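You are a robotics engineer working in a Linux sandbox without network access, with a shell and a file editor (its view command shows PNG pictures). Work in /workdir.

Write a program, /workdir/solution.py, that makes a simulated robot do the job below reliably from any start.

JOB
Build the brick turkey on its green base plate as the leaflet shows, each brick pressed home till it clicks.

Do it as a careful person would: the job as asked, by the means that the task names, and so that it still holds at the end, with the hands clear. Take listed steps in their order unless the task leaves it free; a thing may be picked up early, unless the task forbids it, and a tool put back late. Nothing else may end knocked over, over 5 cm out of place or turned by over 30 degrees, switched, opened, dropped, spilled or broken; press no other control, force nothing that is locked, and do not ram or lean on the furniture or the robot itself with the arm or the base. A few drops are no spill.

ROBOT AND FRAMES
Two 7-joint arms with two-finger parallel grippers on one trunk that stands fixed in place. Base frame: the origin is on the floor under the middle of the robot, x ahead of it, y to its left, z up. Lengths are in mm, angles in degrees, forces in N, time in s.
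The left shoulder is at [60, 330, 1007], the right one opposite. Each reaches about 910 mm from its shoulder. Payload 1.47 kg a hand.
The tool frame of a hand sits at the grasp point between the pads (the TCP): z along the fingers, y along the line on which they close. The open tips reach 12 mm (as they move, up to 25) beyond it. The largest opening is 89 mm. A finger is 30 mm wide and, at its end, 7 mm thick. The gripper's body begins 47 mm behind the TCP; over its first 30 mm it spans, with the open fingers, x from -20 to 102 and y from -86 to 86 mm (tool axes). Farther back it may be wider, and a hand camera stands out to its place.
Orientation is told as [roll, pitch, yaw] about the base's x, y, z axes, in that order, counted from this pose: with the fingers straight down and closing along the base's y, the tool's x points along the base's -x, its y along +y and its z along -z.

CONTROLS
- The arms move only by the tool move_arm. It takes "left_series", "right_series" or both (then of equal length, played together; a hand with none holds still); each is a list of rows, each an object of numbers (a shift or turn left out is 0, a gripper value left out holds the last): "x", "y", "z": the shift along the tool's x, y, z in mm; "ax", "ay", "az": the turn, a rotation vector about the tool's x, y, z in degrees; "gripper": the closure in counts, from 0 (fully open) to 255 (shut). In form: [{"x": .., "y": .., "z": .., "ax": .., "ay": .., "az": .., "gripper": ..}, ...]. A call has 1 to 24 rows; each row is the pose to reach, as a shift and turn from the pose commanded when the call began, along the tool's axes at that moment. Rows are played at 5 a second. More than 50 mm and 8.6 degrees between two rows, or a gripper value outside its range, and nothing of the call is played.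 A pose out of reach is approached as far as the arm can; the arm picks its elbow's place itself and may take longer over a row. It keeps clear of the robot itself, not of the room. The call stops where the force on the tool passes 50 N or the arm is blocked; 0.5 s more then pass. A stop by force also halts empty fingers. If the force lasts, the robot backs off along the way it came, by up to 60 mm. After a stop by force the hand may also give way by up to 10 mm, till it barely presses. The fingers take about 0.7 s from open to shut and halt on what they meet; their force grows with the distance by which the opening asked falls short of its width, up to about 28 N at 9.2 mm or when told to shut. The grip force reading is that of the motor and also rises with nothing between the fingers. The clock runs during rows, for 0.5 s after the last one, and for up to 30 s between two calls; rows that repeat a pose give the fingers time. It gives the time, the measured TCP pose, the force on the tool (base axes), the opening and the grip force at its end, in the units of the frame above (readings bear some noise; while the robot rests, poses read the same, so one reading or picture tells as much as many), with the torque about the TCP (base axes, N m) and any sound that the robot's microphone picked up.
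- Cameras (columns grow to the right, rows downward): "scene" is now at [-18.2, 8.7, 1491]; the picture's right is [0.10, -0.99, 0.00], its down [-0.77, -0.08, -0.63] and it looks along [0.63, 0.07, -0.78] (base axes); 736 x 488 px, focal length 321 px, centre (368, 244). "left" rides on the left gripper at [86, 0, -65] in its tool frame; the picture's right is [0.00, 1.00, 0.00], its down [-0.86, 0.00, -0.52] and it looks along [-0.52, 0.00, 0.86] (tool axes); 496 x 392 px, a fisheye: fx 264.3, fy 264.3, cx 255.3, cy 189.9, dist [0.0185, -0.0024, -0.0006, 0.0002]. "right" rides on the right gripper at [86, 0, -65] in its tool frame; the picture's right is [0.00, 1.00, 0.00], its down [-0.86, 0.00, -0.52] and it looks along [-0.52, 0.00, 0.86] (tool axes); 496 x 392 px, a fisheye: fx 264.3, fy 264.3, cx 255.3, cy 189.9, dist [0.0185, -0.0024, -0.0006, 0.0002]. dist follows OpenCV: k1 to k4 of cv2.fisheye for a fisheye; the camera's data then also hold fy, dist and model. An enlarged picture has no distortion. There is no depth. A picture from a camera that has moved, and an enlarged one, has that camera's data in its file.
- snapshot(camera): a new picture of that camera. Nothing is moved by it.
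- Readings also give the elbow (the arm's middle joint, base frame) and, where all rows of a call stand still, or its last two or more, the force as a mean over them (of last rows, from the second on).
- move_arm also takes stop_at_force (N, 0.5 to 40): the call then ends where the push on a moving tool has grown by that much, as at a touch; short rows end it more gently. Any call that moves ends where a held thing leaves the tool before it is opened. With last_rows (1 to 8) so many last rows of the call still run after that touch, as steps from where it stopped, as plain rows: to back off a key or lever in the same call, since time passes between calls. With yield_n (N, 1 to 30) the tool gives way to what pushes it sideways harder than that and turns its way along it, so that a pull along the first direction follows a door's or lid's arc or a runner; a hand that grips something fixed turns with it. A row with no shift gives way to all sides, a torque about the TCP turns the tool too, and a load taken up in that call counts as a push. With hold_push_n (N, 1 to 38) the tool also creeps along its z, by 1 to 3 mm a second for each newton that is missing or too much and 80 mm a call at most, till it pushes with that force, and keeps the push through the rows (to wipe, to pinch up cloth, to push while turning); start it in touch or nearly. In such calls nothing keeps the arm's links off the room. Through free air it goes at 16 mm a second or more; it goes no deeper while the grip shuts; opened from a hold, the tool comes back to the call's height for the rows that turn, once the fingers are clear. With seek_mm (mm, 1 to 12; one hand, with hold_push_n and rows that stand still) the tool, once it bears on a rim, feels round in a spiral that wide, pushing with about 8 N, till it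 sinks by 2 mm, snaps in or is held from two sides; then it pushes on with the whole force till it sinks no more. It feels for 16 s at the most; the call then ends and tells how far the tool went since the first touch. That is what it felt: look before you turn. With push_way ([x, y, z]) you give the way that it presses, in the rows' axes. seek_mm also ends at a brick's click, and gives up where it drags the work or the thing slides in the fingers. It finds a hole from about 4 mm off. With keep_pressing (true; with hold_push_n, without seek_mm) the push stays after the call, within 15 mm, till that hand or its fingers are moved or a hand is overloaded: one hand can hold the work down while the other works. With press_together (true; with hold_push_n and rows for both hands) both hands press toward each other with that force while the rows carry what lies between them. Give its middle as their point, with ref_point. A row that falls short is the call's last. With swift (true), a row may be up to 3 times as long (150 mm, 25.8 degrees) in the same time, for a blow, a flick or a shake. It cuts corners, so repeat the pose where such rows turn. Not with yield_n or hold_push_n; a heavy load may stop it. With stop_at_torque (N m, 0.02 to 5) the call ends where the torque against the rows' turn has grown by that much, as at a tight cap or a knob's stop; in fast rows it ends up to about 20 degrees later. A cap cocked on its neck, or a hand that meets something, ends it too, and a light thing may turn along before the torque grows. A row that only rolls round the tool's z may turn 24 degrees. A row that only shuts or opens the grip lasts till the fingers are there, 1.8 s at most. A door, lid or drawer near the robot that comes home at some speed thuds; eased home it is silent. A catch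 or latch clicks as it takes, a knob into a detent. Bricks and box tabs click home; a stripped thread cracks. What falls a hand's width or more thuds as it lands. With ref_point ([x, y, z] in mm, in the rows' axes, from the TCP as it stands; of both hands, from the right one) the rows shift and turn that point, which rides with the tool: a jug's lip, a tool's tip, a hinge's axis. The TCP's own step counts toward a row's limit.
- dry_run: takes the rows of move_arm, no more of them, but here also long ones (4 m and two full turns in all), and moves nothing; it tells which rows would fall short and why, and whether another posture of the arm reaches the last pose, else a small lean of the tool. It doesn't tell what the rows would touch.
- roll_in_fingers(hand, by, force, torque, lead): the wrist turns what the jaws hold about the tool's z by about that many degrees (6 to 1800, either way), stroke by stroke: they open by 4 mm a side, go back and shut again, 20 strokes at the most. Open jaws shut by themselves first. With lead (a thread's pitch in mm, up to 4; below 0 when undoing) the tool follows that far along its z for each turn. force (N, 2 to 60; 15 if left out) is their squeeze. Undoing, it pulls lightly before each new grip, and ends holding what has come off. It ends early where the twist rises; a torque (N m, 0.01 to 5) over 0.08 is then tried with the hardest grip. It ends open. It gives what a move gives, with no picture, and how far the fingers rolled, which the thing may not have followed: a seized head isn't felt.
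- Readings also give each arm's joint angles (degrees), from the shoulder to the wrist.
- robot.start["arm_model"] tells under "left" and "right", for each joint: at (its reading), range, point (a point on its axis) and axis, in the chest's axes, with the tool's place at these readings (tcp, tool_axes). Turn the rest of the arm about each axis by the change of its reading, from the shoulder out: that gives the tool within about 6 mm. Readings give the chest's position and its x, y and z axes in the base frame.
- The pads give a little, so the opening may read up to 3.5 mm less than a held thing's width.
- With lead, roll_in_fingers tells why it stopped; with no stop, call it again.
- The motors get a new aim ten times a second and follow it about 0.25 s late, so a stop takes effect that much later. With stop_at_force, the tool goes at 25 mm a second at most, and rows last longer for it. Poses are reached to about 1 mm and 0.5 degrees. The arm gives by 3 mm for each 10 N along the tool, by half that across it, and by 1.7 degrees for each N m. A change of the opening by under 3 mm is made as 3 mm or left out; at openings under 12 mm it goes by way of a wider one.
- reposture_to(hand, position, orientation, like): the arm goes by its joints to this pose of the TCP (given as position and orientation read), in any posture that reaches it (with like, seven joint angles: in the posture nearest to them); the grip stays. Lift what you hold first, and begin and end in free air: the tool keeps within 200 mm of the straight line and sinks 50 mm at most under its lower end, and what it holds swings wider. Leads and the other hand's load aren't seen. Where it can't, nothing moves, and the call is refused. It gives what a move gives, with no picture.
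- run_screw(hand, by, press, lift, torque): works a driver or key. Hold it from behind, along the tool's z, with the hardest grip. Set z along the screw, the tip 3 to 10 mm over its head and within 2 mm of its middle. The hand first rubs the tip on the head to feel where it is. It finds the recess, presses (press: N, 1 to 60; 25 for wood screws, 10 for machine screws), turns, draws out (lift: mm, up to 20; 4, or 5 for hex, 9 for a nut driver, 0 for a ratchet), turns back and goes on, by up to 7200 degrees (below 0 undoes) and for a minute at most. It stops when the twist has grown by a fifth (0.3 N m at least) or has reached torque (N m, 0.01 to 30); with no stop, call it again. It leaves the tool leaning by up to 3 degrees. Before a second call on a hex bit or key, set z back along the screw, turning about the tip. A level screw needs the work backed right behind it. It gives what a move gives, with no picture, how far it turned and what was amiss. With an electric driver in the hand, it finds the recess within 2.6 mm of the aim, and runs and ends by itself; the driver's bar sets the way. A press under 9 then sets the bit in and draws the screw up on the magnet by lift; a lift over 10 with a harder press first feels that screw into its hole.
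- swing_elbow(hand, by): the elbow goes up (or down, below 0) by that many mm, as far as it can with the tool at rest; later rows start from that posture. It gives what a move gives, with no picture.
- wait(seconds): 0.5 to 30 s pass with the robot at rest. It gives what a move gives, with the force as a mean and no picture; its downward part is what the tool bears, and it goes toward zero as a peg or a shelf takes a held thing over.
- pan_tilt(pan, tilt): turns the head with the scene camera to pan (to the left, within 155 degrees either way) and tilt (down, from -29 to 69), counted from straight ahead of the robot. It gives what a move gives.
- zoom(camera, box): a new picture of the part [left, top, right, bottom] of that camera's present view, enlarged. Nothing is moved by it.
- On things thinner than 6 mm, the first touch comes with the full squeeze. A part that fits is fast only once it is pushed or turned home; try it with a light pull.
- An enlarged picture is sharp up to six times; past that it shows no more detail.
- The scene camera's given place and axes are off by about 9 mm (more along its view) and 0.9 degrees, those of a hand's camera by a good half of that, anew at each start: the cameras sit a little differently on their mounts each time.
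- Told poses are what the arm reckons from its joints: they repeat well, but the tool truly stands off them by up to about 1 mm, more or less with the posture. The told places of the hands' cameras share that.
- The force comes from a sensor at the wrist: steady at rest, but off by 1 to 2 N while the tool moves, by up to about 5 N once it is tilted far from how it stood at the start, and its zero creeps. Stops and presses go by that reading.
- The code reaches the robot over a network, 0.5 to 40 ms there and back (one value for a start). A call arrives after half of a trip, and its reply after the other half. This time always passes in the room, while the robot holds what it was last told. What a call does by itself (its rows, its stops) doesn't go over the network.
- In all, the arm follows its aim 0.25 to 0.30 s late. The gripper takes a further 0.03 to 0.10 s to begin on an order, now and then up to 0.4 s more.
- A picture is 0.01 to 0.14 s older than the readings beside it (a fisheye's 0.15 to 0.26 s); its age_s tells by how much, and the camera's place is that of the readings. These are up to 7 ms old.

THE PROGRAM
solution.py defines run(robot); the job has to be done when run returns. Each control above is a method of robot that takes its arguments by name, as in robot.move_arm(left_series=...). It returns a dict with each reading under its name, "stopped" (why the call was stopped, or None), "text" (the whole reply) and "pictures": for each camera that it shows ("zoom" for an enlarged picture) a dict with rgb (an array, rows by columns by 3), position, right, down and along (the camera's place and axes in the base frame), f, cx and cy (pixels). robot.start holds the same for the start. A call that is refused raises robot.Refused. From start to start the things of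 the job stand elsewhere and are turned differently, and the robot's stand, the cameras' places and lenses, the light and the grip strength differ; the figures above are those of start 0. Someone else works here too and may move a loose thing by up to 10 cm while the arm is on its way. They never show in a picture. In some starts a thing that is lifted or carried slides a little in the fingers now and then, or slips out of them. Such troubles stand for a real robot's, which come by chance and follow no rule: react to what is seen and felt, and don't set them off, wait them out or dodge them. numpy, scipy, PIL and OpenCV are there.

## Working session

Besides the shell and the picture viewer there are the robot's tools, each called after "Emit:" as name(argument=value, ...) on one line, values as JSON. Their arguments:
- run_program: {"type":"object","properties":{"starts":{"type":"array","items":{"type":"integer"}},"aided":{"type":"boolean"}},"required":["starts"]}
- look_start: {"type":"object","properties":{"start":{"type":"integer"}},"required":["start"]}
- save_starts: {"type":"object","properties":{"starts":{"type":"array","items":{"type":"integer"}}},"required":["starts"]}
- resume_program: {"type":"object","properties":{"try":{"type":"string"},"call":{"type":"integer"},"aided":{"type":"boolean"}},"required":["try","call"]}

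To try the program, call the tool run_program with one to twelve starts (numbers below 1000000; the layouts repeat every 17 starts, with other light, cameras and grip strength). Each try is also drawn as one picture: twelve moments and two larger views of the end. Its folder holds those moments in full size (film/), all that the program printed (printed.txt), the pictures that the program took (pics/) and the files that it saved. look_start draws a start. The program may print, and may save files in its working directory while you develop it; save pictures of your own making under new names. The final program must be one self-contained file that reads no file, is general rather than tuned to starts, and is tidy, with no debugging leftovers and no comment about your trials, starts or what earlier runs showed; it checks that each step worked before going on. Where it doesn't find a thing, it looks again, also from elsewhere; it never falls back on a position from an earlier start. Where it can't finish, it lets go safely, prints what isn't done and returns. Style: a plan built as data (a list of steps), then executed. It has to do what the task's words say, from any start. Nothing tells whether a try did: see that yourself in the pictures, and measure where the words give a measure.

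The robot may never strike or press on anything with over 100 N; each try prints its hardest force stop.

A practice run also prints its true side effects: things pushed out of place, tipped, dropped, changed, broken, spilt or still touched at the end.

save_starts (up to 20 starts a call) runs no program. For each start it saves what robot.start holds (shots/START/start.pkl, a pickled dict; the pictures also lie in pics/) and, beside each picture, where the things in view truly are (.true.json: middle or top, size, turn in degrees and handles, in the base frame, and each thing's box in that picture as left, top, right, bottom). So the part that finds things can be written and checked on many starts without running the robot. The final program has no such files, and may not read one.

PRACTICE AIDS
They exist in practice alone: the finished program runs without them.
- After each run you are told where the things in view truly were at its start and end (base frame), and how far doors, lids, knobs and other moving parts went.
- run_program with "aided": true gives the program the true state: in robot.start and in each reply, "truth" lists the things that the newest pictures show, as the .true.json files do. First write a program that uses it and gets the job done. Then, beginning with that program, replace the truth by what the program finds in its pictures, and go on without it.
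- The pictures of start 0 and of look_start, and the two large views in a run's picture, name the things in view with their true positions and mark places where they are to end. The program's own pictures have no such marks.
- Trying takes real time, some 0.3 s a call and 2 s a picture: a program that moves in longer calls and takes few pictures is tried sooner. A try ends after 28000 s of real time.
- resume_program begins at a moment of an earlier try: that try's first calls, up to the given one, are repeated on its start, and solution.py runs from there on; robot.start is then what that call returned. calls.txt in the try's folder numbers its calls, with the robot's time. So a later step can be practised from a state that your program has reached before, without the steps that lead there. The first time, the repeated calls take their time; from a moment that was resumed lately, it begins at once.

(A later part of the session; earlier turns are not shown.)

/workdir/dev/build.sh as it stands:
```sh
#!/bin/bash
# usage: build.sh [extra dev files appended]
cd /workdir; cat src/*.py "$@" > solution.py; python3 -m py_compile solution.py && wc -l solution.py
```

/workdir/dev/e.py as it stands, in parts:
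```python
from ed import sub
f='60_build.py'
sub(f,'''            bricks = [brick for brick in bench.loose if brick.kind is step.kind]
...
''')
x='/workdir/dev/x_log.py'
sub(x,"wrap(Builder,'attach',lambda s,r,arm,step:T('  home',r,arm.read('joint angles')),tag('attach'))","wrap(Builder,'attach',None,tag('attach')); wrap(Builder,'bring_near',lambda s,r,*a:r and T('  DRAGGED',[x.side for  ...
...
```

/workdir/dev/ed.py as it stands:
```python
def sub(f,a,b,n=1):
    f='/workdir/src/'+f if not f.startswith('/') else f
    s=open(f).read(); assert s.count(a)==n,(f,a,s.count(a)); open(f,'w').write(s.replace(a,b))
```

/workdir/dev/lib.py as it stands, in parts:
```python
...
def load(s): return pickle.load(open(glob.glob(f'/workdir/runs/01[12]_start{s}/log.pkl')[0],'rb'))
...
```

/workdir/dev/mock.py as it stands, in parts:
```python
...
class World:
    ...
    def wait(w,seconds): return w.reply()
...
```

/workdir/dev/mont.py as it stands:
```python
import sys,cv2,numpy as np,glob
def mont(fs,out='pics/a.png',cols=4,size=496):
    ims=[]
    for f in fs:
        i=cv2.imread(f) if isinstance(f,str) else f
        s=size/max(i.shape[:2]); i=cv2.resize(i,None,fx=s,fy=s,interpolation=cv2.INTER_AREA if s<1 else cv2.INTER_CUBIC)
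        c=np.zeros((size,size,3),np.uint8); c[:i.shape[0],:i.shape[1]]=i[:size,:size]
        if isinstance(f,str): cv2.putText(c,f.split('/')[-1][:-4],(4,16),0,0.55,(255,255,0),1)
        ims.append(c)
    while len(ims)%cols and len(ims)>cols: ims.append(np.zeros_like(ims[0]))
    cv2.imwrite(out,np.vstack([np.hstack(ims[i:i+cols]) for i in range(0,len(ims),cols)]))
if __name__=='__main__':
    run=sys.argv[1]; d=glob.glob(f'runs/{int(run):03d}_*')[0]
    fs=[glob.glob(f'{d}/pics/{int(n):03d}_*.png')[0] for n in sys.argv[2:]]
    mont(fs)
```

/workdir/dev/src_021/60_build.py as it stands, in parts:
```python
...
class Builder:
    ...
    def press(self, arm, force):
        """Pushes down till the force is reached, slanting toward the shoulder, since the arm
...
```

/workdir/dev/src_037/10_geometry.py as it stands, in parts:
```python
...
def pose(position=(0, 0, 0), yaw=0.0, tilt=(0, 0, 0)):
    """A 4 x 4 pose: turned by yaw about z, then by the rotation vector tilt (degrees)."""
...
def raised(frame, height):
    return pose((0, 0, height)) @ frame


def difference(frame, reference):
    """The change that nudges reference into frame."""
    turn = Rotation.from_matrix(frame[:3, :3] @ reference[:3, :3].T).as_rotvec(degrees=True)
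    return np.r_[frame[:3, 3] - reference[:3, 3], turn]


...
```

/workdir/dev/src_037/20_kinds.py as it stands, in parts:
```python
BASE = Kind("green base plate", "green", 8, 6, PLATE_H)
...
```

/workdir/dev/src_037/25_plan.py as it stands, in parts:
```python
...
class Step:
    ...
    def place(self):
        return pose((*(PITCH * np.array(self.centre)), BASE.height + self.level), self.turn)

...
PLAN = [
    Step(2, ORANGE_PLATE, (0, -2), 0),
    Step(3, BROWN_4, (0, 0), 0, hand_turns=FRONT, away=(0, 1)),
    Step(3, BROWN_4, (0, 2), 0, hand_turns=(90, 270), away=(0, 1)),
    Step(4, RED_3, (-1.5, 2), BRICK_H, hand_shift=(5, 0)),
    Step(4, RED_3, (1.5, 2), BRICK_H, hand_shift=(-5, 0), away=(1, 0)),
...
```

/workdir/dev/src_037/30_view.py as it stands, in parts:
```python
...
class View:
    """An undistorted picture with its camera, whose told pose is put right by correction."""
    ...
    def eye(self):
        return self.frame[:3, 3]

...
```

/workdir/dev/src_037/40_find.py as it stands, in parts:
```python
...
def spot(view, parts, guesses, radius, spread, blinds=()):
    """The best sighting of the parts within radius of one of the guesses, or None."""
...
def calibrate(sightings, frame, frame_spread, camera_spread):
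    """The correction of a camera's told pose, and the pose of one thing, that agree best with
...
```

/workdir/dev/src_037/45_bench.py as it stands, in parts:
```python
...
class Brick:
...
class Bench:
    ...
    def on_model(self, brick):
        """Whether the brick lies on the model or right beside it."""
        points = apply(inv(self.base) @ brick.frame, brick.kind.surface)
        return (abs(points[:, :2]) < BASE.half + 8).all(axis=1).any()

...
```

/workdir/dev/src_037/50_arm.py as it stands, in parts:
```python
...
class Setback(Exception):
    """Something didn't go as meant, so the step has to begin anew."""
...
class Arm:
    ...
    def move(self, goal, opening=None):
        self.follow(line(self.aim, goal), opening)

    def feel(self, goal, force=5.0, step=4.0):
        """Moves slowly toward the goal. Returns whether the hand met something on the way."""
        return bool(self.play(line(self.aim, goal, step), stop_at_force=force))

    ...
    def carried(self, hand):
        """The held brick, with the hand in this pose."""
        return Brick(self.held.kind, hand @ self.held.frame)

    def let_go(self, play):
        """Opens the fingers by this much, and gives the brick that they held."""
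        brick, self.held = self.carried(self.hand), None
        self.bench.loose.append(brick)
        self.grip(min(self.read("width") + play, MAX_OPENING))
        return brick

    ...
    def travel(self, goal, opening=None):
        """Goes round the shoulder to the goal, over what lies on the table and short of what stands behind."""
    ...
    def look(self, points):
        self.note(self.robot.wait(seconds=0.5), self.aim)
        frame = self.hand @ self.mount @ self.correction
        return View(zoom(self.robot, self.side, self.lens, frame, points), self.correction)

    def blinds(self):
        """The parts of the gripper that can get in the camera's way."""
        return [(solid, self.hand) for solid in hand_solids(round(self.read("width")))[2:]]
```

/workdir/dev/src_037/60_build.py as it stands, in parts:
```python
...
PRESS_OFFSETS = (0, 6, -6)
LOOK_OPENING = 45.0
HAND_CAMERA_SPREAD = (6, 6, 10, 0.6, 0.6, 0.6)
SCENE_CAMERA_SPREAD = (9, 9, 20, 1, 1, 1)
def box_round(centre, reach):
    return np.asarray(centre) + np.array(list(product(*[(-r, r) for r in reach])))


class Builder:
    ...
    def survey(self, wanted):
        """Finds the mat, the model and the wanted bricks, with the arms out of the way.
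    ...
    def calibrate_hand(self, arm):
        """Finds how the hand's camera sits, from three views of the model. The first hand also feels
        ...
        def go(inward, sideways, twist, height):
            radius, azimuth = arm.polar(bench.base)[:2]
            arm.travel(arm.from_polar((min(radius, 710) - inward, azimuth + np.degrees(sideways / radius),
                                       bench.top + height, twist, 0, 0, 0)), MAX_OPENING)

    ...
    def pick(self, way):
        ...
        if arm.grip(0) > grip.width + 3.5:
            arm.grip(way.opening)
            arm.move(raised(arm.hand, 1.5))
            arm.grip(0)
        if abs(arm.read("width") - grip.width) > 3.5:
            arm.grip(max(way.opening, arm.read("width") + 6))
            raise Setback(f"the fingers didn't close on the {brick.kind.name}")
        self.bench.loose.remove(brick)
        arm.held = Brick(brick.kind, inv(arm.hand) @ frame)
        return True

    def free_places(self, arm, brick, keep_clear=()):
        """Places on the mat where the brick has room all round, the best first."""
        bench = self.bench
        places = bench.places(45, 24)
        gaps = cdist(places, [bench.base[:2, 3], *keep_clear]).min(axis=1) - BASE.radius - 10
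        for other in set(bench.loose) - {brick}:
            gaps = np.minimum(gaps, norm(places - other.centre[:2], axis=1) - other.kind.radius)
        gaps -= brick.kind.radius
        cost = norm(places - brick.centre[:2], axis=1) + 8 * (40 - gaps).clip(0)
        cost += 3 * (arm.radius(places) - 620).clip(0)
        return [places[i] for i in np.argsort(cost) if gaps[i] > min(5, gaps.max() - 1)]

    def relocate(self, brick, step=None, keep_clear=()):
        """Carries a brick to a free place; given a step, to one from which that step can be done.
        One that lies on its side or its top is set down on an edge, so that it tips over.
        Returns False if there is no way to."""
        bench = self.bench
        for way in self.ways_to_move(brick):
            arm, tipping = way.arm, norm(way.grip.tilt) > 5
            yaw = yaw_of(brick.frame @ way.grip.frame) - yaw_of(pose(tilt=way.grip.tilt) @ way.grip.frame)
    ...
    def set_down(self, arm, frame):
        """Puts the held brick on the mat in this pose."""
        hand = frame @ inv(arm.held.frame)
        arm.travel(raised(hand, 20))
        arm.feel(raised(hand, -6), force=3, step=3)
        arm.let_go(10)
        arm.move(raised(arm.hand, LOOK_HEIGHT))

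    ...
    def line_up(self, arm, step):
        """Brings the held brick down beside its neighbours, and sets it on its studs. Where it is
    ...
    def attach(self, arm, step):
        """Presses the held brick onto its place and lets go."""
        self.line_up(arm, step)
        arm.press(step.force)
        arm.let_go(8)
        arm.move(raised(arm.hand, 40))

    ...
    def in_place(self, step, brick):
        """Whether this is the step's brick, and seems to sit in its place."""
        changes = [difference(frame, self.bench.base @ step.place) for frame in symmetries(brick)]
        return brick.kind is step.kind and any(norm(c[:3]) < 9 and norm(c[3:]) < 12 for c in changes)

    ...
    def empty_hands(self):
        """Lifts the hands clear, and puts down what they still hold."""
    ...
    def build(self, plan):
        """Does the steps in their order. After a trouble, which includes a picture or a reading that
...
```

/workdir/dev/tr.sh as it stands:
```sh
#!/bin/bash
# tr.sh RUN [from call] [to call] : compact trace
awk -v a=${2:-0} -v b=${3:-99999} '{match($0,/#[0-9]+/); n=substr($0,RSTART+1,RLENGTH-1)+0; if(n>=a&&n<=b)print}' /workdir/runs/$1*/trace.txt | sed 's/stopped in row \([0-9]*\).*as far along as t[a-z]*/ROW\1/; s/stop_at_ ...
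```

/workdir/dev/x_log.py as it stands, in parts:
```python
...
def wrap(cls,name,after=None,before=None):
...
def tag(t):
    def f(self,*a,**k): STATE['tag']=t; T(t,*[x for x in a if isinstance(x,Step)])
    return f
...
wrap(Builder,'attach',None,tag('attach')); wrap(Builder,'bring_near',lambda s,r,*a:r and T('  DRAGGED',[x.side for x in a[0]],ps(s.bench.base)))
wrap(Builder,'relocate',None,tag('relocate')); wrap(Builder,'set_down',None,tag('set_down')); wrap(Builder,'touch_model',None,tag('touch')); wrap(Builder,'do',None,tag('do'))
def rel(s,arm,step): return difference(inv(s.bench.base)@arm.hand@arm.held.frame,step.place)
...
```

View /workdir/pics/a.png

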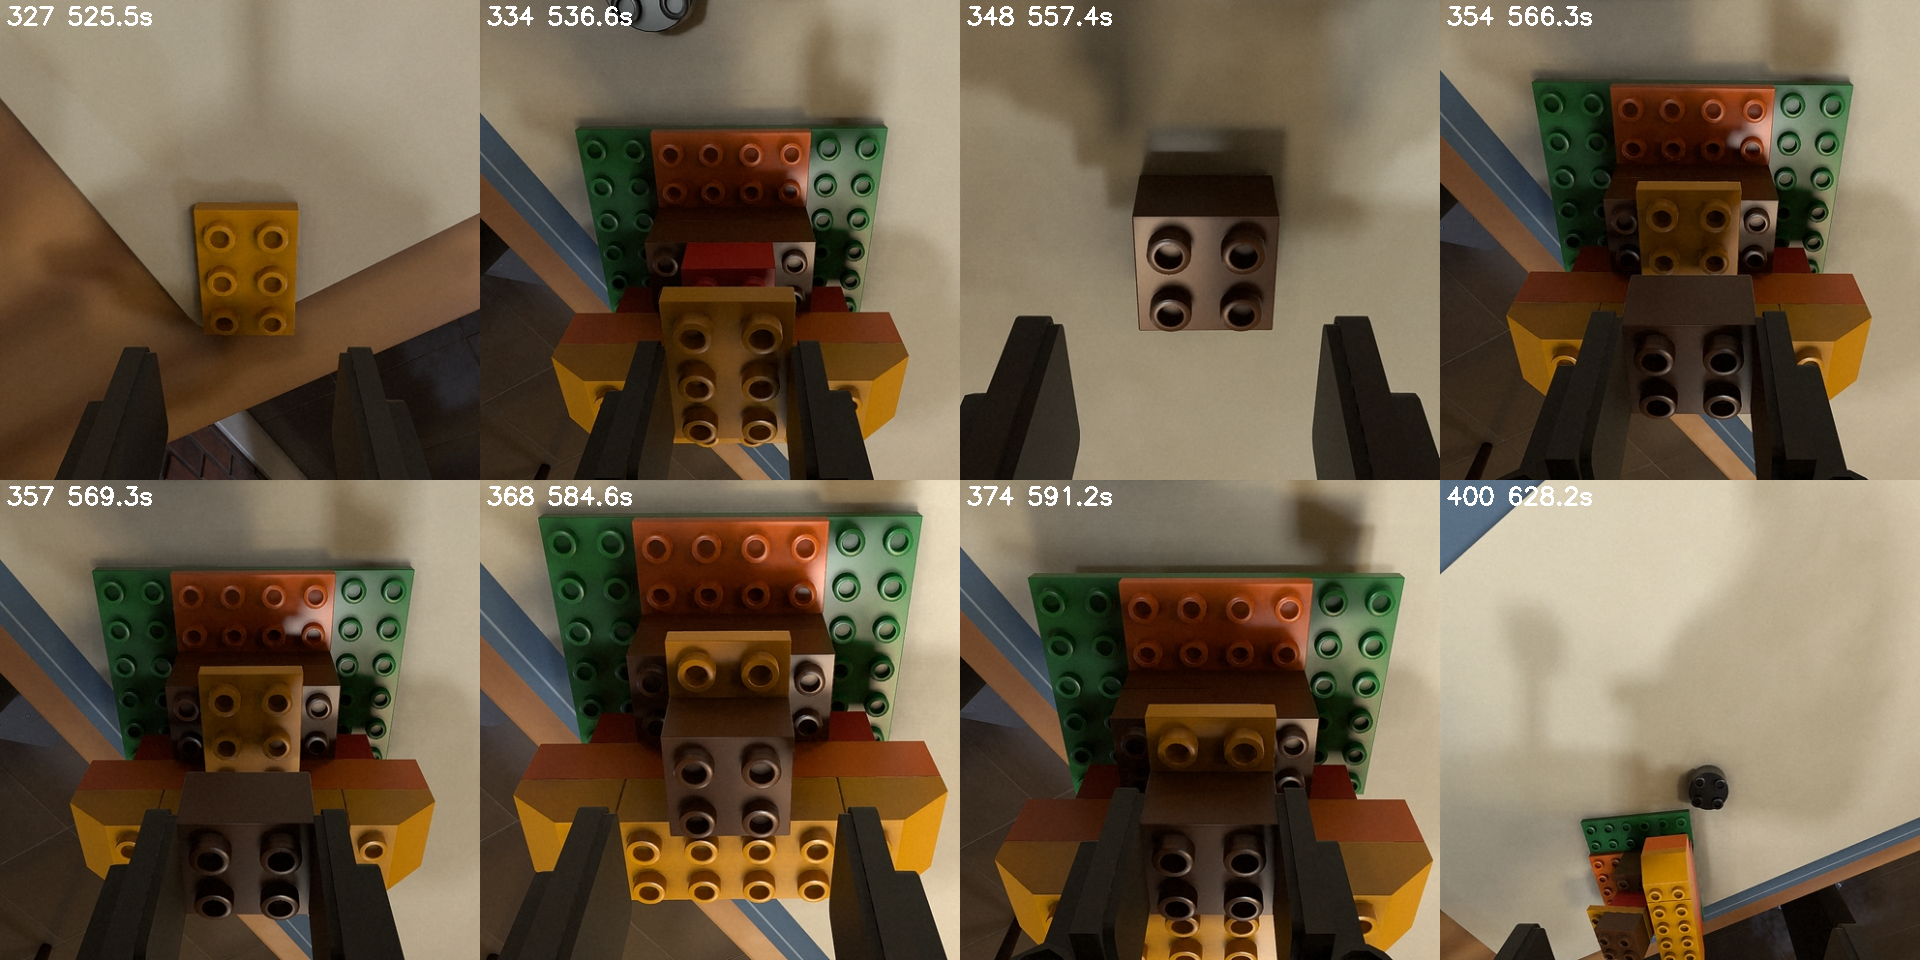

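```bash
cd /workdir && cat dev/lib.py; cat runs/039_start123/pics/412_zoom.json; cat > /tmp/fit123.py <<'EOF'
import sys; sys.path.insert(0,'/workdir/dev')
from lib import *
import json,cv2
np.set_printoptions(suppress=True,precision=2,linewidth=200)
def pic(n):
    j=json.load(open(f'/workdir/runs/039_start123/pics/{n}_zoom.json')); j['rgb']=cv2.imread(f'/workdir/runs/039_start123/pics/{n}_zoom.png')[...,::-1]; return j
built=[(BASE,np.eye(4))]+[(s.kind,s.place) for s in PLAN[:13]]
step=PLAN[13]
for n in (398,401,412,418):
    v=View(pic(n)); best=None
    for z in range(738,800,8):
        for yaw in (149,151,153,147):
            s=spot(v,built,[pose((575,-55,z),yaw)],30,(10,10,15,4,4,5))
            if s and (best is None or s.support>best.support): best=s
    print(n,'model',best and (best.support,difference(best.frame,pose(yaw=150))))
    if not best: continue
    seat=best.frame@step.place; bb=None
    for h in (0,4,10,20,30,36,42):
        s=spot(v,[(step.kind,np.eye(4))],[raised(seat,h)],8,(3,3,3,5,5,5))
        if s and (bb is None or s.support>bb.support): bb=s
    print('   brick',bb and (bb.support,difference(inv(seat)@bb.frame,np.eye(4))))
EOF
cd dev && python3 /tmp/fit123.py
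```

```text
import glob,pickle,sys,os
exec(''.join(open(f).read() for f in sorted(glob.glob('/workdir/src/*.py'))))
sys.path.insert(0,'/workdir/dev')
from mont import mont
NAMES={'green base plate':BASE,'orange two-by-four building plate':ORANGE_PLATE,'orange two-by-four brick':ORANGE_4,'brown two-by-four brick':BROWN_4,'brown two-by-two brick':BROWN_2,'red two-by-three brick':RED_3,'red two-by-two brick':RED_2,'yellow two-by-four brick':YELLOW_4,'yellow two-by-two sloped brick':YELLOW_SLOPE,'yellow two-by-three building plate':YELLOW_PLATE,'black round brick':BLACK_ROUND}
I4=np.eye(4); np.set_printoptions(suppress=True,linewidth=160)
def true_pose(t):
    k=NAMES[t['name']]; return k,pose(np.array(t['centre'])-[0,0,(k.height+STUD_H)/2] if t['tilt'] else [*t['centre'][:2],t['foot_top_z'][0]],t['yaw'])
def draw(view,items,z=2,img=None):
    im=cv2.resize(view.rgb[:,:,::-1].clip(0,255).astype(np.uint8),None,fx=z,fy=z,interpolation=cv2.INTER_CUBIC) if img is None else img
    for o,f in items:
        for p in view.project(apply(f,o.points)):
            cv2.circle(im,tuple(np.round(((p+.5)*z-.5)*16).astype(int)),12,(255,255,0),-1,cv2.LINE_AA,4)
    return im
def load(s): return pickle.load(open(glob.glob(f'/workdir/runs/01[12]_start{s}/log.pkl')[0],'rb'))
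def survey_set(s):
    L=load(s)
    if isinstance(L,dict): return L['full'],L['pics'],L['truth']
    return L[0]['pic'],[l['pic'] for l in L if l['tag']=='survey'],L[0]['truth']
import json
def pic(run,n):
    d=glob.glob(f'/workdir/runs/{run}*')[0]; f=glob.glob(f'{d}/pics/{n:03d}_*.png')[0]
    j=json.load(open(f[:-4]+'.json')); j={k:(np.array(v) if isinstance(v,list) else v) for k,v in j.items()}
    j['rgb']=cv2.imread(f)[:,:,::-1].copy(); return j
def logs(run): return pickle.load(open(glob.glob(f'/workdir/runs/{run}*')[0]+'/log.pkl','rb'))
def view_of(l):
    t=l['told']; return View(dict(right=t[:3,0],down=t[:3,1],along=t[:3,2],position=t[:3,3],f=l['f'],cx=l['c'][0]+.5,cy=l['c'][1]+.5,rgb=l['rgb']),l['corr'])
KN={k.name:k for k in NAMES.values()}
def built(n): return [(BASE,I4)]+[(s.kind,s.place) for s in PLAN[:n-1]]
def blinds_of(l): return [(s,l['hand']) for s in hand_solids(round(l['width']))[2:]]
def wire(im,v,solid,f,z=2,col=(0,0,255)):
    h=cv2.convexHull(((v.project(apply(f,solid.corners))+.5)*z).clip(-4000,4000).astype(np.int32)); cv2.polylines(im,[h],True,col,1)
class Fake:
    Refused=RuntimeError
    def __init__(s,start): s.start=pickle.load(open(f'/workdir/shots/{start%17}/start.pkl','rb'))
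def scene_pics(run):
    out=[]
    for f in sorted(glob.glob(glob.glob(f'/workdir/runs/{run}*')[0]+'/pics/*_zoom.json')):
        if json.load(open(f))['position'][2]>1400: out.append(int(os.path.basename(f)[:-10]))
    return out
{"position": [611.2, 23.9, 948.6], "right": [0.8512, -0.5245, 0.0139], "down": [-0.4527, -0.7207, 0.5249], "along": [-0.2654, -0.4532, -0.851], "f": 583.8, "cx": 280.1, "cy": 241.7, "age_s": 0.181}398 model (0.6391188557843904, array([560.88, -52.05, 748.82,  -0.23,   0.03,  -1.62]))
   brick (0.874566193011416, array([-1.57, -3.69, 25.79, -1.34,  0.22,  0.58]))
401 model (0.6681911474635739, array([560.86, -51.71, 748.68,  -0.2 ,   0.03,  -1.64]))
   brick (0.8761653100755382, array([ 0.17, -2.84, 31.19, -1.54,  0.05, -0.12]))
412 model (0.7230944671596817, array([560.51, -51.09, 748.83,  -0.23,  -0.05,  -1.56]))
   brick (0.9076244296703951, array([-0.02, -0.01, -0.11,  0.01, -0.12, -0.07]))
418 model (0.6812751884917159, array([563.41, -49.74, 780.03,  -0.2 ,  -0.02,  -1.61]))
   brick (0.8821590263113022, array([ 0.08,  0.79, -0.66,  0.21, -0.07, -0.17]))
```

```bash
cd /workdir/dev && PYTHONPATH=. python3 - <<'EOF'
from ed import sub
sub('60_build.py','''        """Presses the held brick onto its place and lets go."""
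        self.line_up(arm, step)
        arm.press(step.force)
        arm.let_go(8)
''','''        """Presses the held brick onto its place and lets go. The fingers may slide down it meanwhile,
        so the hand's pose doesn't tell where it ends."""
        self.line_up(arm, step)
        arm.press(step.force)
        arm.let_go(8).frame = self.bench.base @ step.place
''')
sub('60_build.py','''        arm.held = Brick(brick.kind, inv(arm.hand) @ frame)
        return True

''','''        arm.held = Brick(brick.kind, inv(arm.hand) @ frame)
        if self.bench.on_model(brick) and brick.bottom > self.bench.level + 3:
            self.lift_off(arm)
        return True

    def lift_off(self, arm):
        """Lifts the held brick a little off the model. If the model comes along, the brick is on its
        studs: then it sets both back, and presses the brick home if that is its place."""
        bench, step, start = self.bench, self.todo[0], arm.hand
        arm.move(raised(start, TEST_LIFT))
        view, brick = arm.look(box_round(bench.base[:3, 3], (75, 75, 0))), arm.carried(arm.hand)
        sighting = spot(view, bench.built, [bench.base, raised(bench.base, TEST_LIFT)], 4, (3, 3, 5, 3, 3, 3),
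                        arm.blinds() + [(brick.kind, brick.frame)])
        if sighting is None or sighting.frame[2, 3] < bench.level + TEST_LIFT / 3:
            return
        arm.feel(raised(start, -3), force=3, step=3)
        if self.in_place(step, arm.carried(start)):
            arm.press(step.force)
        arm.let_go(8).frame = raised(brick.frame, -TEST_LIFT)
        raise Setback(f"the {brick.kind.name} holds on to the model")

''')
sub('60_build.py','''        arm.travel(raised(hand, 20))
        arm.feel(raised(hand, -6), force=3, step=3)
''','''        arm.travel(raised(hand, 36))
        arm.feel(raised(hand, -6), force=3, step=3)
''')
sub('60_build.py','''LOOK_OPENING = 45.0
''','''LOOK_OPENING, TEST_LIFT = 45.0, 12.0
''')
sub('/workdir/dev/x_log.py','''wrap(Builder,'relocate',None,tag('relocate'));''','''wrap(Builder,'lift_off',None,tag('LIFT_OFF')); wrap(Builder,'relocate',None,tag('relocate'));''')
EOF
cat mock.py | head -120; for s in 0 3 4 5; do NOCLICK=0.6 timeout 500 python3 mock.py $s 2>&1 | tail -3; done
```

```text
# kinematic mock: perfect vision, simple contact. usage: mock.py start[:seed] ...
from lib import *
import time,traceback,copy
ENV=pickle.load(open('/workdir/dev/env.pkl','rb')); V=int(os.environ.get('V',0)); NOCLICK=float(os.environ.get('NOCLICK',0)); SHIFT=eval(os.environ.get('SHIFT','None'))
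class World:
    Refused=RuntimeError
    def __init__(w,s,seed):
        e=ENV[s]; w.start=Fake(s).start; w.r={k:copy.deepcopy(v) for k,v in w.start.items() if k!='pictures'}
        w.rng=np.random.default_rng(seed); w.seed=seed
        b=w.b=Bench(); b.mat,b.clutter,b.level=e['mat'],e['clutter'],748.0
        b.base=e['things'][0][1].copy(); b.place_model(b.base); b.loose=[Brick(KN[n],f.copy()) for n,f in e['things'][1:]]
        for k in b.loose:
            if seed: k.frame=k.frame@pose(yaw=w.rng.uniform(0,360))
            ins=b.inside_mat(k.centre); k.frame[2,3]=748 if ins>-4 else 740
            g=np.array([b.inside_mat(k.centre+d)-b.inside_mat(k.centre-d) for d in np.eye(3)]); g/=norm(g)+1e-9
            if ins<=-4:
                for t in range(0,40):
                    f=pose(tilt=np.cross(g,UP)*t)@pose(yaw=yaw_of(k.frame)); f[:3,3]=k.frame[:3,3]; f[2,3]+=740-apply(f,k.kind.hull)[:,2].min()
                    if all(p[2]>747.8 or b.inside_mat(p)<0 for p in apply(f,k.kind.surface)): k.frame=f; break
        if seed%2:
            for k in w.rng.choice(b.loose,2,replace=False):
                if b.inside_mat(k.centre)>0: k.frame=resting(k.kind,np.r_[k.centre[:2],748],w.rng.uniform(0,360),TUMBLED[4+w.rng.integers(9)] if k.kind.height>10 else (0,0,0))
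        w.held={}; w.notes=Counter(); w.clock=0; w.n=0
    def hand(w,s):
        f=pose(w.r[s+'_position']); f[:3,:3]=Rotation.from_euler('xyz',w.r[s+'_orientation'],degrees=True).as_matrix(); return f
    def put(w,s,f):
        w.r[s+'_position']=f[:3,3].tolist(); w.r[s+'_orientation']=Rotation.from_matrix(f[:3,:3]).as_euler('xyz',degrees=True).tolist()
        a=w.arms[s]; w.r[s+'_joint angles']=[0,0,0,0,0,0,a.sign*a.polar(f)[3]]
        if s in w.held: w.held[s][0].frame=f@w.held[s][1]
    def touching(w,s,f,force):
        b=w.b; op=w.r[s+'_width']
        if f[2,3]>1000: return None
        if s in w.held:
            k,rel=w.held[s]; fr=f@rel; c=apply(fr,k.kind.hull)
            if c[:,2].min()<748-0.2 and b.inside_mat(fr[:3,3])>0 or c[:,2].min()<739.5: return 'brick on floor'
            if len(b.built)<=len(PLAN):
                o=(inv(b.base@PLAN[len(b.built)-1].place)@fr)[:3,3]
                if norm(o[:2])<1.4 and o[2]<(0.1 if force>12 else 3.1): return 'seat'
            pts=apply(fr,k.kind.surface)
            for kk,ff in [(x.kind,x.frame) for x in b.loose]+b.model_blinds():
                if norm(ff[:3,3]-fr[:3,3])<120 and kk.body.distance(apply(inv(ff),pts)).min()<-0.4: return 'brick hits '+kk.name
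        if b.room_below(f,op)<0: return 'floor'
        if b.room(f,op)<-0.3: return 'things'
        if b.room_to_clutter(f,op)<0: return 'clutter'
    def reply(w,stopped=None,**k): w.n+=1; return dict(copy.deepcopy(w.r),stopped=stopped,**k)
    def move_arm(w,left_series=None,right_series=None,stop_at_force=None,hold_push_n=None):
        s='left' if left_series else 'right'; rows=left_series or right_series; f0=cur=w.hand(s); assert len(rows)<=24; b=w.b
        prev=np.zeros(6); w.clock+=.5+.2*len(rows)
        for r in rows:
            c=np.array([r[k] for k in ('x','y','z','ax','ay','az')]); d=difference(nudged(I4,c),nudged(I4,prev)); prev=c
            if norm(d[:3])>50 or norm(d[3:])>8.6: w.notes['ROW TOO LONG']+=1
            goal=f0@TOOL_AXES@nudged(I4,c)@TOOL_AXES
            if w.arms[s].slack(goal)<0: w.notes['out of reach '+TAG[0]]+=1; V and print('   OUT',s,w.arms[s].polar(goal).round(),w.arms[s].slack(goal))
            if abs(w.arms[s].polar(goal)[3])>172: w.notes['twist '+TAG[0]]+=1
            if 'gripper' in r:
                op=89*(1-r['gripper']/255); old=w.r[s+'_width']
                if s in w.held:
                    if op>old+1:
                        k=w.held.pop(s)[0]; w.r[s+'_width']=op
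                        if k.kind is not None and not getattr(k,'on',0):
                            t=tilt_of(k.frame)
                            if t>3 and not b.on_model(k):
                                c=k.corners; pv=c[c[:,2].argmin()]; d=k.centre-pv; d[2]=0; axs=np.cross(UP,k.frame[:3,2]); axs/=norm(axs); sg=np.sign(np.cross(UP,d)@axs)
                                tt=(np.ceil(t/90) if sg>0 else np.floor(t/90))*90; k.frame=nudged(k.frame,np.r_[0,0,0,axs*(tt-t)])
                                ax=np.argmax(abs(k.frame[2,:3])); v=k.frame[:3,ax]*np.sign(k.frame[2,ax]); rv=np.cross(v,UP); rv=rv/norm(rv)*np.degrees(np.arcsin(min(1,norm(rv)))) if norm(rv)>1e-6 else rv
                                k.frame=nudged(k.frame,np.r_[0,0,0,rv]); k.frame[2,3]+=748-k.corners[:,2].min(); w.notes['tipped']+=1
                            b.loose.append(k)
                else:
                    w.r[s+'_width']=op
                    for k in b.loose:
                        p=apply(inv(cur),apply(k.frame,k.kind.surface)); p=p[(abs(p[:,0])<15)&(p[:,2]>-tip_length(30)+1)&(abs(p[:,1])<old/2+1)]
                        if len(p) and np.ptp(p[:,1])>op and op<old:
                            k.frame=cur@pose((0,-(p[:,1].max()+p[:,1].min())/2,0))@inv(cur)@k.frame
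                            b.loose.remove(k); w.held[s]=(k,inv(cur)@k.frame); w.r[s+'_width']=np.ptp(p[:,1]); break
            if hold_push_n:
                b.base=pose((*(goal-cur)[:2,3],0))@b.base; cur=goal; w.put(s,cur); continue
            for f in line(cur,goal,0.5 if stop_at_force else 15):
                t=w.touching(s,f,stop_at_force or 0)
                if t and stop_at_force and f[2,3]<cur[2,3]:
                    heard=None
                    if stop_at_force>12 and s in w.held:
                        k=w.held[s][0]; st=PLAN[len(b.built)-1]; o=(inv(b.base@st.place)@k.frame)[:3,3]
                        if norm(o[:2])<1.4 and o[2]<3.3 and w.rng.random()>=NOCLICK: k.on=1; b.built.append((st.kind,st.place)); heard='click'; k.kind=k.kind
                    if stop_at_force>12 and s not in w.held and len(b.built)<=len(PLAN):
                        st=PLAN[len(b.built)-1]; w.notes['tips '+s]+=1
                        for k in b.loose:
                            if k.kind is st.kind and norm((inv(b.base@st.place)@k.frame)[:3,3])<4 and w.rng.random()<0.7: b.loose.remove(k); b.built.append((st.kind,st.place)); heard='click'; break
                    if V: print('   stop',TAG[0],t,heard or '')
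                    return w.reply('force',heard=heard)
                if t and not stop_at_force and t not in('seat',) and not (f[2,3]>cur[2,3]+.1 and TAG[0] in('attach','pick','set_down','calib','near')): w.notes[f'HIT {t} in {TAG[0]}']+=1; V and print('   HIT',t,f[:3,3].round(1),w.r[s+'_width'],b.room_below(f,w.r[s+'_width']))
                cur=f; w.put(s,cur)
        return w.reply()
    def wait(w,seconds): return w.reply()
class Seen:
    def __init__(s,f): s.frame=f; s.support=s.body_support=1
    def steadied(s,*a): return s.frame
def spot(view,parts,guesses,radius,spread,blinds=()):
    if parts[0][0] is BASE: fs=[W.b.base@pose(yaw=t) for t in ((0,180) if len(parts)==1 else (0,))]
    else: fs=[f for k in W.b.loose+[h[0] for h in W.held.values()] if k.kind is parts[0][0] for f in symmetries(k)]
    fs=[f for f in fs if norm((f-guesses[0])[:2,3])<radius+3]
    return Seen(min(fs,key=lambda f:norm(difference(f,guesses[0]))).copy()) if fs else None
def calibrate(s,f,*a): return I4,s[-1].frame,0
Arm.look=lambda s,p:None
import lib; lib.spot=spot; lib.calibrate=calibrate
def survey(s,wanted):
    for a in s.arms: a.park()
    b=s.bench; b.mat,b.clutter,b.level=W.b.mat,W.b.clutter,748.; b.place_model(W.b.base.copy()); W.b.base=b.base.copy()
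    b.loose=[Brick(k.kind,k.frame.copy()) for k in W.b.loose]; W.notes['survey']+=1
    return Seen(b.base.copy())
Builder.survey=survey
TAG=['']
def tagged(name,t):
    f=getattr(Builder,name)
    def g(s,*a,**k):
        old=TAG[0]; TAG[0]=t
        if V: print(t,[str(x) if isinstance(x,Step) else x.kind.name if isinstance(x,Brick) else (x.arm.side,x.brick.kind.name,round(x.cost),x.arm.polar(x.frame@x.grip.frame).round().tolist()) for x in a if isinstance(x,(Step,Brick,Way))])
        if t=='set_down': W.notes[t]+=1
        if t=='near': k0=W.b.base.copy()
        try: return f(s,*a,**k)
        finally:
0 The turkey is built.
     15 {'twist ': 1, 'survey': 3, 'set_down': 2, 'drag': 69, 'tips left': 10, 'tips right': 5} clock 583 cpu 14
3 The turkey is built.
     15 {'survey': 3, 'tips left': 10, 'tips right': 5} clock 522 cpu 10
4 The turkey is built.
     15 {'survey': 3, 'set_down': 2, 'drag': 70, 'tips right': 8, 'tips left': 7} clock 583 cpu 12
5 The turkey is built.
     15 {'survey': 3, 'tips left': 10, 'tips right': 5} clock 527 cpu 10
```

```bash
cd /workdir/dev && cat > mkresume3.py <<'EOF'
# mkresume3.py NDONE HOME 'code' -> dev/x_resume.py : resume any run (no log needed; self-calibrates) with NDONE bricks built
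import sys
n=int(sys.argv[1]); home=int(sys.argv[2])
open('/workdir/dev/x_resume.py','w').write(f'''

def _run(robot):
    robot.start.update(robot.wait(seconds=0.5))
    robot.start['pictures']={{c: robot.snapshot(camera=c)['pictures'][c] for c in ('scene','left','right')}}
    b=Builder(robot); bench=b.bench
    bench.level=748.2; bench.built+=[(s.kind,s.place) for s in PLAN[:{n}]]; b.todo=PLAN[{n}:]; b.done=PLAN[:{n}]; bench.home={home}; b.scene_correction=np.eye(4)
    STATE.update(step=b.todo[0],b=b); b.empty_hands(); b.survey([]); b.calibrate_hand(b.arms[0]); known=bench.base
    b.scene_correction=calibrate([b.survey([])],known,[0.1]*6,SCENE_CAMERA_SPREAD)[0]
    step=b.todo[0]
    {sys.argv[3] if len(sys.argv)>3 else ''}
    b.build(list(b.todo))
''')
EOF
python3 mkresume3.py 13 14 'bench.loose=[Brick(step.kind,bench.base@step.place)]; b.get_bearings()
    try: T("picked", b.pick(b.ways(step,[k for k in bench.loose if k.kind is step.kind])[0]))
    except Setback as e: print("forced:",e); b.setbacks=1' && cd .. && dev/build.sh dev/x_log.py dev/x_resume.py
```

```text
1853 solution.py
```

Emit:
resume_program(try="039_start123", call=365)

```text
start 123: the program ran to its end; ended at 633 s after 37 calls; force stops 0; side effects: none; picture: runs/040_start123/film.png
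truly, at the start (base frame, mm): green base plate middle [629.0, -100.0, 753.0], turned 149.0 degrees; orange two-by-four building plate middle [759.0, 131.0, 753.0], turned -7.0 degrees; brown two-by-four brick middle [536.0, -239.0, 760.0], turned 23.0 degrees; brown two-by-four brick middle [588.0, -409.0, 760.0], turned -138.0 degrees; red two-by-three brick middle [515.0, -350.0, 760.0], turned 58.0 degrees; red two-by-three brick middle [726.0, 200.0, 760.0], turned 67.0 degrees; brown two-by-four brick middle [699.0, -224.0, 760.0], turned 167.0 degrees; orange two-by-four brick middle [724.0, -317.0, 760.0], turned 143.0 degrees; orange two-by-four brick middle [624.0, 162.0, 760.0], turned 88.0 degrees; yellow two-by-four brick middle [566.0, 380.0, 752.0], turned 175.0 degrees; yellow two-by-two sloped brick middle [535.0, 39.0, 760.0], turned 119.0 degrees; yellow two-by-two sloped brick middle [525.0, 118.0, 760.0], turned -141.0 degrees; red two-by-two brick middle [671.0, 284.0, 760.0], turned 69.0 degrees; yellow two-by-three building plate middle [526.0, 295.0, 753.0], turned 148.0 degrees; brown two-by-two brick middle [691.0, 56.0, 760.0], turned 90.0 degrees; black round brick middle [596.0, 45.0, 760.0], turned 63.0 degrees
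truly, at the end (base frame, mm): green base plate middle [565.0, -51.0, 753.0], turned 148.0 degrees; orange two-by-four building plate middle [582.0, -24.0, 760.0], turned -32.0 degrees; brown two-by-four brick middle [565.0, -51.0, 785.0], turned -31.0 degrees; brown two-by-four brick middle [549.0, -78.0, 766.0], turned -32.0 degrees; red two-by-three brick middle [569.0, -91.0, 785.0], turned 149.0 degrees; red two-by-three brick middle [528.0, -66.0, 785.0], turned 149.0 degrees; brown two-by-four brick middle [565.0, -51.0, 766.0], turned 149.0 degrees; orange two-by-four brick middle [576.0, -95.0, 805.0], turned 149.0 degrees; orange two-by-four brick middle [521.0, -62.0, 804.0], turned 149.0 degrees; yellow two-by-four brick middle [548.0, -78.0, 824.0], turned 149.0 degrees; yellow two-by-two sloped brick middle [507.0, -53.0, 824.0], turned 149.0 degrees; yellow two-by-two sloped brick middle [589.0, -103.0, 824.0], turned -31.0 degrees; yellow two-by-three building plate middle [570.0, -44.0, 817.0], turned -122.0 degrees; brown two-by-two brick middle [565.0, -51.0, 830.0], turned 58.0 degrees; black round brick middle [596.0, 45.0, 760.0], turned 63.0 degrees
d is step.kind])[0]))
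                            ~~~~~~~~~~~~~~~~~~~~~~~~~~~~~~~~~~~~~~~~~~~~~~~~~~~~~~~~~~~~^^^
IndexError: list index out of range
```

```bash
cd /workdir && W=190 dev/tr.sh 040_start123 0 60 | grep -v "move" | head -40
```

```text
[583 #4] empty
[585 #6] survey
[592 #12] spot green base plate 14 ('0.81 0.86', [37.1, -1.6, -18.6, -0.0, 0.7, 148.6], '[566.1 -60.1 729.6] yaw 148.6 tilt [-0.5 0.1]')
[592 #15] base [566.1 -60.1 729.6] yaw 148.6 tilt [-0.5 0.1] level 748.2 hints [array([589.4, 38.8]), array([591.4, 39.8])] doubt []
[592 #15] calib
[605 #19] spot green base plate 14 ('0.80 0.87', [3.9, 6.8, 19.5, 0.5, -0.3, -0.1], '[569.9 -53.3 749.1] yaw 148.5 tilt [-0. -0.2]')
[610 #22] spot green base plate 14 ('0.68 0.65', [-3.4, 6.2, -0.1, -0.1, 0.1, -0.0], '[566.5 -47.1 749. ] yaw 148.5 tilt [-0.1 -0.1]')
[615 #25] spot green base plate 14 ('0.76 0.78', [-6.0, -3.8, -0.1, -0.2, 0.0, -0.1], '[560.5 -50.9 748.8] yaw 148.5 tilt [-0.3 -0.1]')
[615 #25] calibrated left [ 4.48 -1.88 -0.36 0.01 0. -0.04] [565.2 -51.7 748.2] yaw 148.5 tilt [-0. -0.]
[615 #25] survey
[622 #29] spot green base plate 14 ('0.81 0.86', [0.8, -8.4, -18.5, -0.5, 0.1, 0.1], '[566. -60.2 729.7] yaw 148.6 tilt [-0.5 0.1]')
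[622 #32] base [566. -60.2 729.7] yaw 148.6 tilt [-0.5 0.1] level 748.2 hints [array([592.02, 37.78]), array([590.02, 38.78])] doubt []
[622 #32] empty
[622 #32] survey
[622 #34] spot green base plate 14 ('0.80 0.84', [-0.8, 8.6, 18.5, 0.5, -0.2, -0.1], '[565.2 -51.6 748.2] yaw 148.5 tilt [-0. -0.1]')
[622 #37] base [565.2 -51.6 748.2] yaw 148.5 tilt [-0. -0.1] level 748.2 hints [array([650. , -56.5])] doubt []
[622 #37] loose brown 2x2 brick [566.2 -59.6 800.1] yaw 148.6 tilt [-0.5 0.1]
[622 #37] loose black round brick [596. 44.4 748.5] yaw 63.3 tilt [ 0.2 -0.9]
Traceback (most recent call last):
 File "solution.py", line 1830, in run
 try: _run(Proxy(robot))
 ~~~~^^^^^^^^^^^^^^
 File "solution.py", line 1851, in _run
 try: T("picked", b.pick(b.ways(step,[k for k in bench.loose if k.kind is step.kind])[0]))
 ~~~~~~~~~~~~~~~~~~~~~~~~~~~~~~~~~~~~~~~~~~~~~~~~~~~~~~~~~~~~^^^
IndexError: list index out of range
```

```bash
cd /workdir/dev && python3 mkresume3.py 13 14 'bench.base=known; bench.loose=[Brick(step.kind,known@step.place)]; b.get_bearings()
    try: T("picked", b.pick(b.ways(step,[k for k in bench.loose if k.kind is step.kind])[0]))
    except Setback as e: print("forced:",e); b.setbacks=1' && cd .. && dev/build.sh dev/x_log.py dev/x_resume.py
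```

```text
1853 solution.py
```

Emit:
resume_program(try="039_start123", call=365)

```text
start 123: the program ran to its end; ended at 721 s after 88 calls; force stops 0; side effects: none; picture: runs/041_start123/film.png
truly, at the start (base frame, mm): green base plate middle [629.0, -100.0, 753.0], turned 149.0 degrees; orange two-by-four building plate middle [759.0, 131.0, 753.0], turned -7.0 degrees; brown two-by-four brick middle [536.0, -239.0, 760.0], turned 23.0 degrees; brown two-by-four brick middle [588.0, -409.0, 760.0], turned -138.0 degrees; red two-by-three brick middle [515.0, -350.0, 760.0], turned 58.0 degrees; red two-by-three brick middle [726.0, 200.0, 760.0], turned 67.0 degrees; brown two-by-four brick middle [699.0, -224.0, 760.0], turned 167.0 degrees; orange two-by-four brick middle [724.0, -317.0, 760.0], turned 143.0 degrees; orange two-by-four brick middle [624.0, 162.0, 760.0], turned 88.0 degrees; yellow two-by-four brick middle [566.0, 380.0, 752.0], turned 175.0 degrees; yellow two-by-two sloped brick middle [535.0, 39.0, 760.0], turned 119.0 degrees; yellow two-by-two sloped brick middle [525.0, 118.0, 760.0], turned -141.0 degrees; red two-by-two brick middle [671.0, 284.0, 760.0], turned 69.0 degrees; yellow two-by-three building plate middle [526.0, 295.0, 753.0], turned 148.0 degrees; brown two-by-two brick middle [691.0, 56.0, 760.0], turned 90.0 degrees; black round brick middle [596.0, 45.0, 760.0], turned 63.0 degrees
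truly, at the end (base frame, mm): green base plate middle [563.0, -52.0, 753.0], turned 148.0 degrees; orange two-by-four building plate middle [580.0, -25.0, 760.0], turned -32.0 degrees; brown two-by-four brick middle [563.0, -52.0, 785.0], turned -31.0 degrees; brown two-by-four brick middle [546.0, -79.0, 766.0], turned -32.0 degrees; red two-by-three brick middle [567.0, -92.0, 785.0], turned 149.0 degrees; red two-by-three brick middle [526.0, -67.0, 785.0], turned 148.0 degrees; brown two-by-four brick middle [563.0, -52.0, 766.0], turned 148.0 degrees; orange two-by-four brick middle [574.0, -96.0, 805.0], turned 148.0 degrees; orange two-by-four brick middle [519.0, -62.0, 804.0], turned 148.0 degrees; yellow two-by-four brick middle [546.0, -79.0, 824.0], turned 149.0 degrees; yellow two-by-two sloped brick middle [505.0, -54.0, 824.0], turned 149.0 degrees; yellow two-by-two sloped brick middle [587.0, -104.0, 824.0], turned -32.0 degrees; yellow two-by-three building plate middle [567.0, -45.0, 817.0], turned -122.0 degrees; brown two-by-two brick middle [563.0, -52.0, 830.0], turned 58.0 degrees; black round brick middle [563.0, -52.0, 849.0], turned 58.0 degrees
[672 #58] forced: the brown 2x2 brick holds on to the model
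The turkey is built.
```

```bash
cd /workdir && W=190 dev/tr.sh 041_start123 37 70 | head -50
```

```text
[623 #37] base [565.5 -51.4 747.8] yaw 148.6 tilt [-0. -0.1] level 748.2 hints [] doubt []
[623 #37] loose brown 2x2 brick [565.1 -51.5 818.6] yaw 148.6 tilt [-0. -0.]
[623 #37] loose black round brick [595.8 44.6 748.5] yaw 63.4 tilt [ 0.1 -1.3]
[623 #37] pick
[623 #37] way right brown 2x2 brick [565.1 -51.5 818.6] yaw 148.6 tilt [-0. -0.] cost 468 opening 43.4
[623 #37] calib
[640 #38] move r 18 [524.6, -40.3, 930.1] [-0.1, -0.1, -58.3] F [1.0, 0.8, -0.3] w 88.8 0.2 
[641 #40] spot green base plate 14 ('0.74 0.74', [6.2, 3.7, 0.1, 0.0, -0.3, 0.2], '[571.7 -47.7 747.9] yaw 148.8 tilt [ 0. -0.4]')
[646 #41] move r 12 [527.4, -72.4, 930.2] [-0.1, 0.0, -151.1] F [0.5, -0.2, -0.3] w 88.8 0.0 
[646 #43] spot green base plate 14 ('0.76 0.79', [-3.8, -9.9, -0.2, -0.3, 0.2, -0.1], '[567.9 -57.7 747.7] yaw 148.8 tilt [-0.3 -0.2]')
[651 #44] move r 12 [554.5, -97.6, 930.1] [-0.1, -0.2, 115.2] F [0.2, 0.0, -0.2] w 88.8 0.0 
[652 #46] spot green base plate 14 ('0.72 0.75', [-9.8, 3.9, -0.3, 0.1, 0.3, 0.1], '[558.1 -53.8 747.4] yaw 148.9 tilt [-0.2 0. ]')
[652 #46] calibrated right [-5.45 -0.44 -0.93 -0.04 -0.44 0.17] [565. -51.2 748.2] yaw 148.4 tilt [-0. -0.]
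[657 #47] move r 16 [566.4, -48.1, 896.2] [0.2, 0.1, -121.1] F [0.3, -0.3, 0.1] w 42.8 0.1 
[658 #49] spot brown 2x2 brick 1 ('0.91 0.95', [0.4, 0.7, 0.1, -0.2, 0.1, -0.3], '[565.4 -50.8 818.7] yaw 148.3 tilt [-0.2 0.1]')
[659 #50] move r 1 [567.0, -48.7, 875.0] [-0.2, -0.2, -121.8] F [0.5, 0.0, 0.3] w 42.8 0.0 
[661 #51] move r 5 {'stop': 5} [566.3, -48.2, 851.0] [-0.2, -0.1, -121.8] F [0.3, 0.3, -0.1] w 42.8 0.1 
[662 #52] move r 1 [565.4, -48.2, 851.2] [-0.1, -0.1, -121.8] F [0.8, 0.1, 0.1] w 31.6 22.7 
[662 #52] LIFT_OFF
[663 #53] move r 1 [564.9, -48.7, 863.4] [-0.2, -0.1, -121.8] F [0.7, 0.3, -2.0] w 31.6 23.1 
[664 #55] spot green base plate 14 ('0.83 0.85', [-1.6, -0.1, 12.7, -0.2, 0.1, -0.1], '[563.5 -51.3 760.9] yaw 148.3 tilt [-0.2 0.1]')
[667 #56] move r 6 {'stop': 3} [565.2, -47.9, 851.2] [-0.1, -0.1, -121.8] F [0.5, 0.0, -0.1] w 31.6 23.8 stopped in row 6 ( 
[671 #57] move r 20 {'stop': 28.0} [565.3, -48.1, 846.6] [0.3, 0.3, -121.7] F [0.0, 0.1, 0.3] w 31.6 22.4 stopped in row 18 
[671 #57] PRESSED step 10 (brown 2x2 brick) grip click False [-0.24 -0.87 -4.53 -0.4 0.4 -0.01]
[672 #58] move r 1 [565.4, -48.1, 846.7] [0.3, 0.3, -121.7] F [0.5, 0.1, 0.0] w 39.6 0.1 
[672 #58] SETBACK in lift_off the brown 2x2 brick holds on to the model
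[672 #58] empty
[673 #59] move r 1 [564.8, -48.2, 882.4] [0.3, 0.3, -121.8] F [-0.1, -0.3, -0.7] w 39.6 0.1 
[673 #59] survey
[677 #60] move r 18 [259.5, -499.9, 1000.9] [0.0, -0.1, -120.1] F [0.4, -0.3, 0.2] w 39.6 0.1 
[677 #62] spot green base plate 14 ('0.80 0.84', [-1.4, -0.7, -0.3, -0.0, -0.1, 0.1], '[563.6 -51.9 747.9] yaw 148.6 tilt [-0. -0.1]')
[677 #65] base [563.6 -51.9 747.9] yaw 148.6 tilt [-0. -0.1] level 748.2 hints [] doubt []
[677 #65] loose brown 2x2 brick [565.1 -51.1 819.1] yaw 148.3 tilt [0.1 0.1]
[677 #65] loose black round brick [595.8 44.6 748.5] yaw 63.1 tilt [ 0. -1.1]
[677 #65] do step 10 (brown 2x2 brick)
[677 #65] drive_home
[677 #65] home True 14 14
[677 #65] do step 11 (black round brick)
[677 #65] pick
[677 #65] way right black round brick [595.8 44.6 748.5] yaw 153.1 tilt [ 0. -1.1] cost 274 opening 43.4
[690 #66] move r 20 [605.7, -39.4, 890.4] [0.8, 0.3, -117.3] F [0.3, -0.2, -0.1] w 43.6 0.0 
[692 #67] move r 5 [595.9, 44.7, 824.9] [0.9, 0.3, -117.1] F [0.1, 0.0, 0.0] w 43.6 0.1 
[693 #69] spot black round brick 1 ('0.89 0.92', [0.2, 0.3, -0.3, -0.1, 1.1, 0.1], '[596. 44.9 748.2] yaw 153.2 tilt [-0. -0.]')
[694 #70] move r 1 [595.4, 45.1, 804.8] [0.0, 0.0, -116.6] F [0.2, 0.0, -0.2] w 43.6 0.0 
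```

```bash
cd /workdir/dev && python3 mkresume3.py 9 9 'bench.base=known; bench.loose=[Brick(step.kind,known@step.place)]; b.get_bearings()
    try: T("picked", b.pick(b.ways(step,[k for k in bench.loose if b.in_place(step,k)])[0]))
    except Setback as e: print("forced:",e); b.setbacks=1
    b.todo=b.todo[:2]' && cd .. && dev/build.sh dev/x_log.py dev/x_resume.py; cat dev/x_drop.py
```

```text
1854 solution.py


_line_up=Builder.line_up; DROP=dict(rng=None,done=set())
def line_up(self,arm,step):
    i=PLAN.index(step); bench=self.bench
    if DROP['rng'] is None: DROP['rng']=np.random.default_rng(int(abs(bench.base[0,3])*100)); DROP['phase']=DROP['rng'].integers(3)
    rng=DROP['rng']
    if i not in DROP['done'] and i%3==DROP['phase']:
        DROP['done'].add(i)
        clear=max(bench.top-(bench.base@step.place)[2,3],STUD_H)+14
        hand=pose((*rng.uniform(-1,1,2)*rng.choice([50,90]),0))@self.over(arm,step,clear+rng.uniform(0,35),0)
        if arm.reaches(hand) and bench.room_to_clutter(hand)>10:
            arm.travel(hand); arm.grip(arm.read('width')+8); arm.move(raised(arm.hand,30)); arm.grip(0); T('DROPPED',step); STATE['dropped']=step.kind
            raise Setback('dropped')
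    return _line_up(self,arm,step)
Builder.line_up=line_up
def truth_after(s,r,*a):
    for t in STATE.get('truth') or []:
        if 'dropped' in STATE and t['name']==[n for n,k in TN.items() if k is STATE['dropped']][0]: T('  truth',t['name'],t['centre'],t['yaw'],t['tilt'],t['foot_top_z'])
TN={'orange two-by-four building plate':ORANGE_PLATE,'orange two-by-four brick':ORANGE_4,'brown two-by-four brick':BROWN_4,'brown two-by-two brick':BROWN_2,'red two-by-three brick':RED_3,'red two-by-two brick':RED_2,'yellow two-by-four brick':YELLOW_4,'yellow two-by-two sloped brick':YELLOW_SLOPE,'yellow two-by-three building plate':YELLOW_PLATE,'black round brick':BLACK_ROUND}
wrap(Builder,'survey',truth_after); wrap(Bench,'find_stray',truth_after)
```

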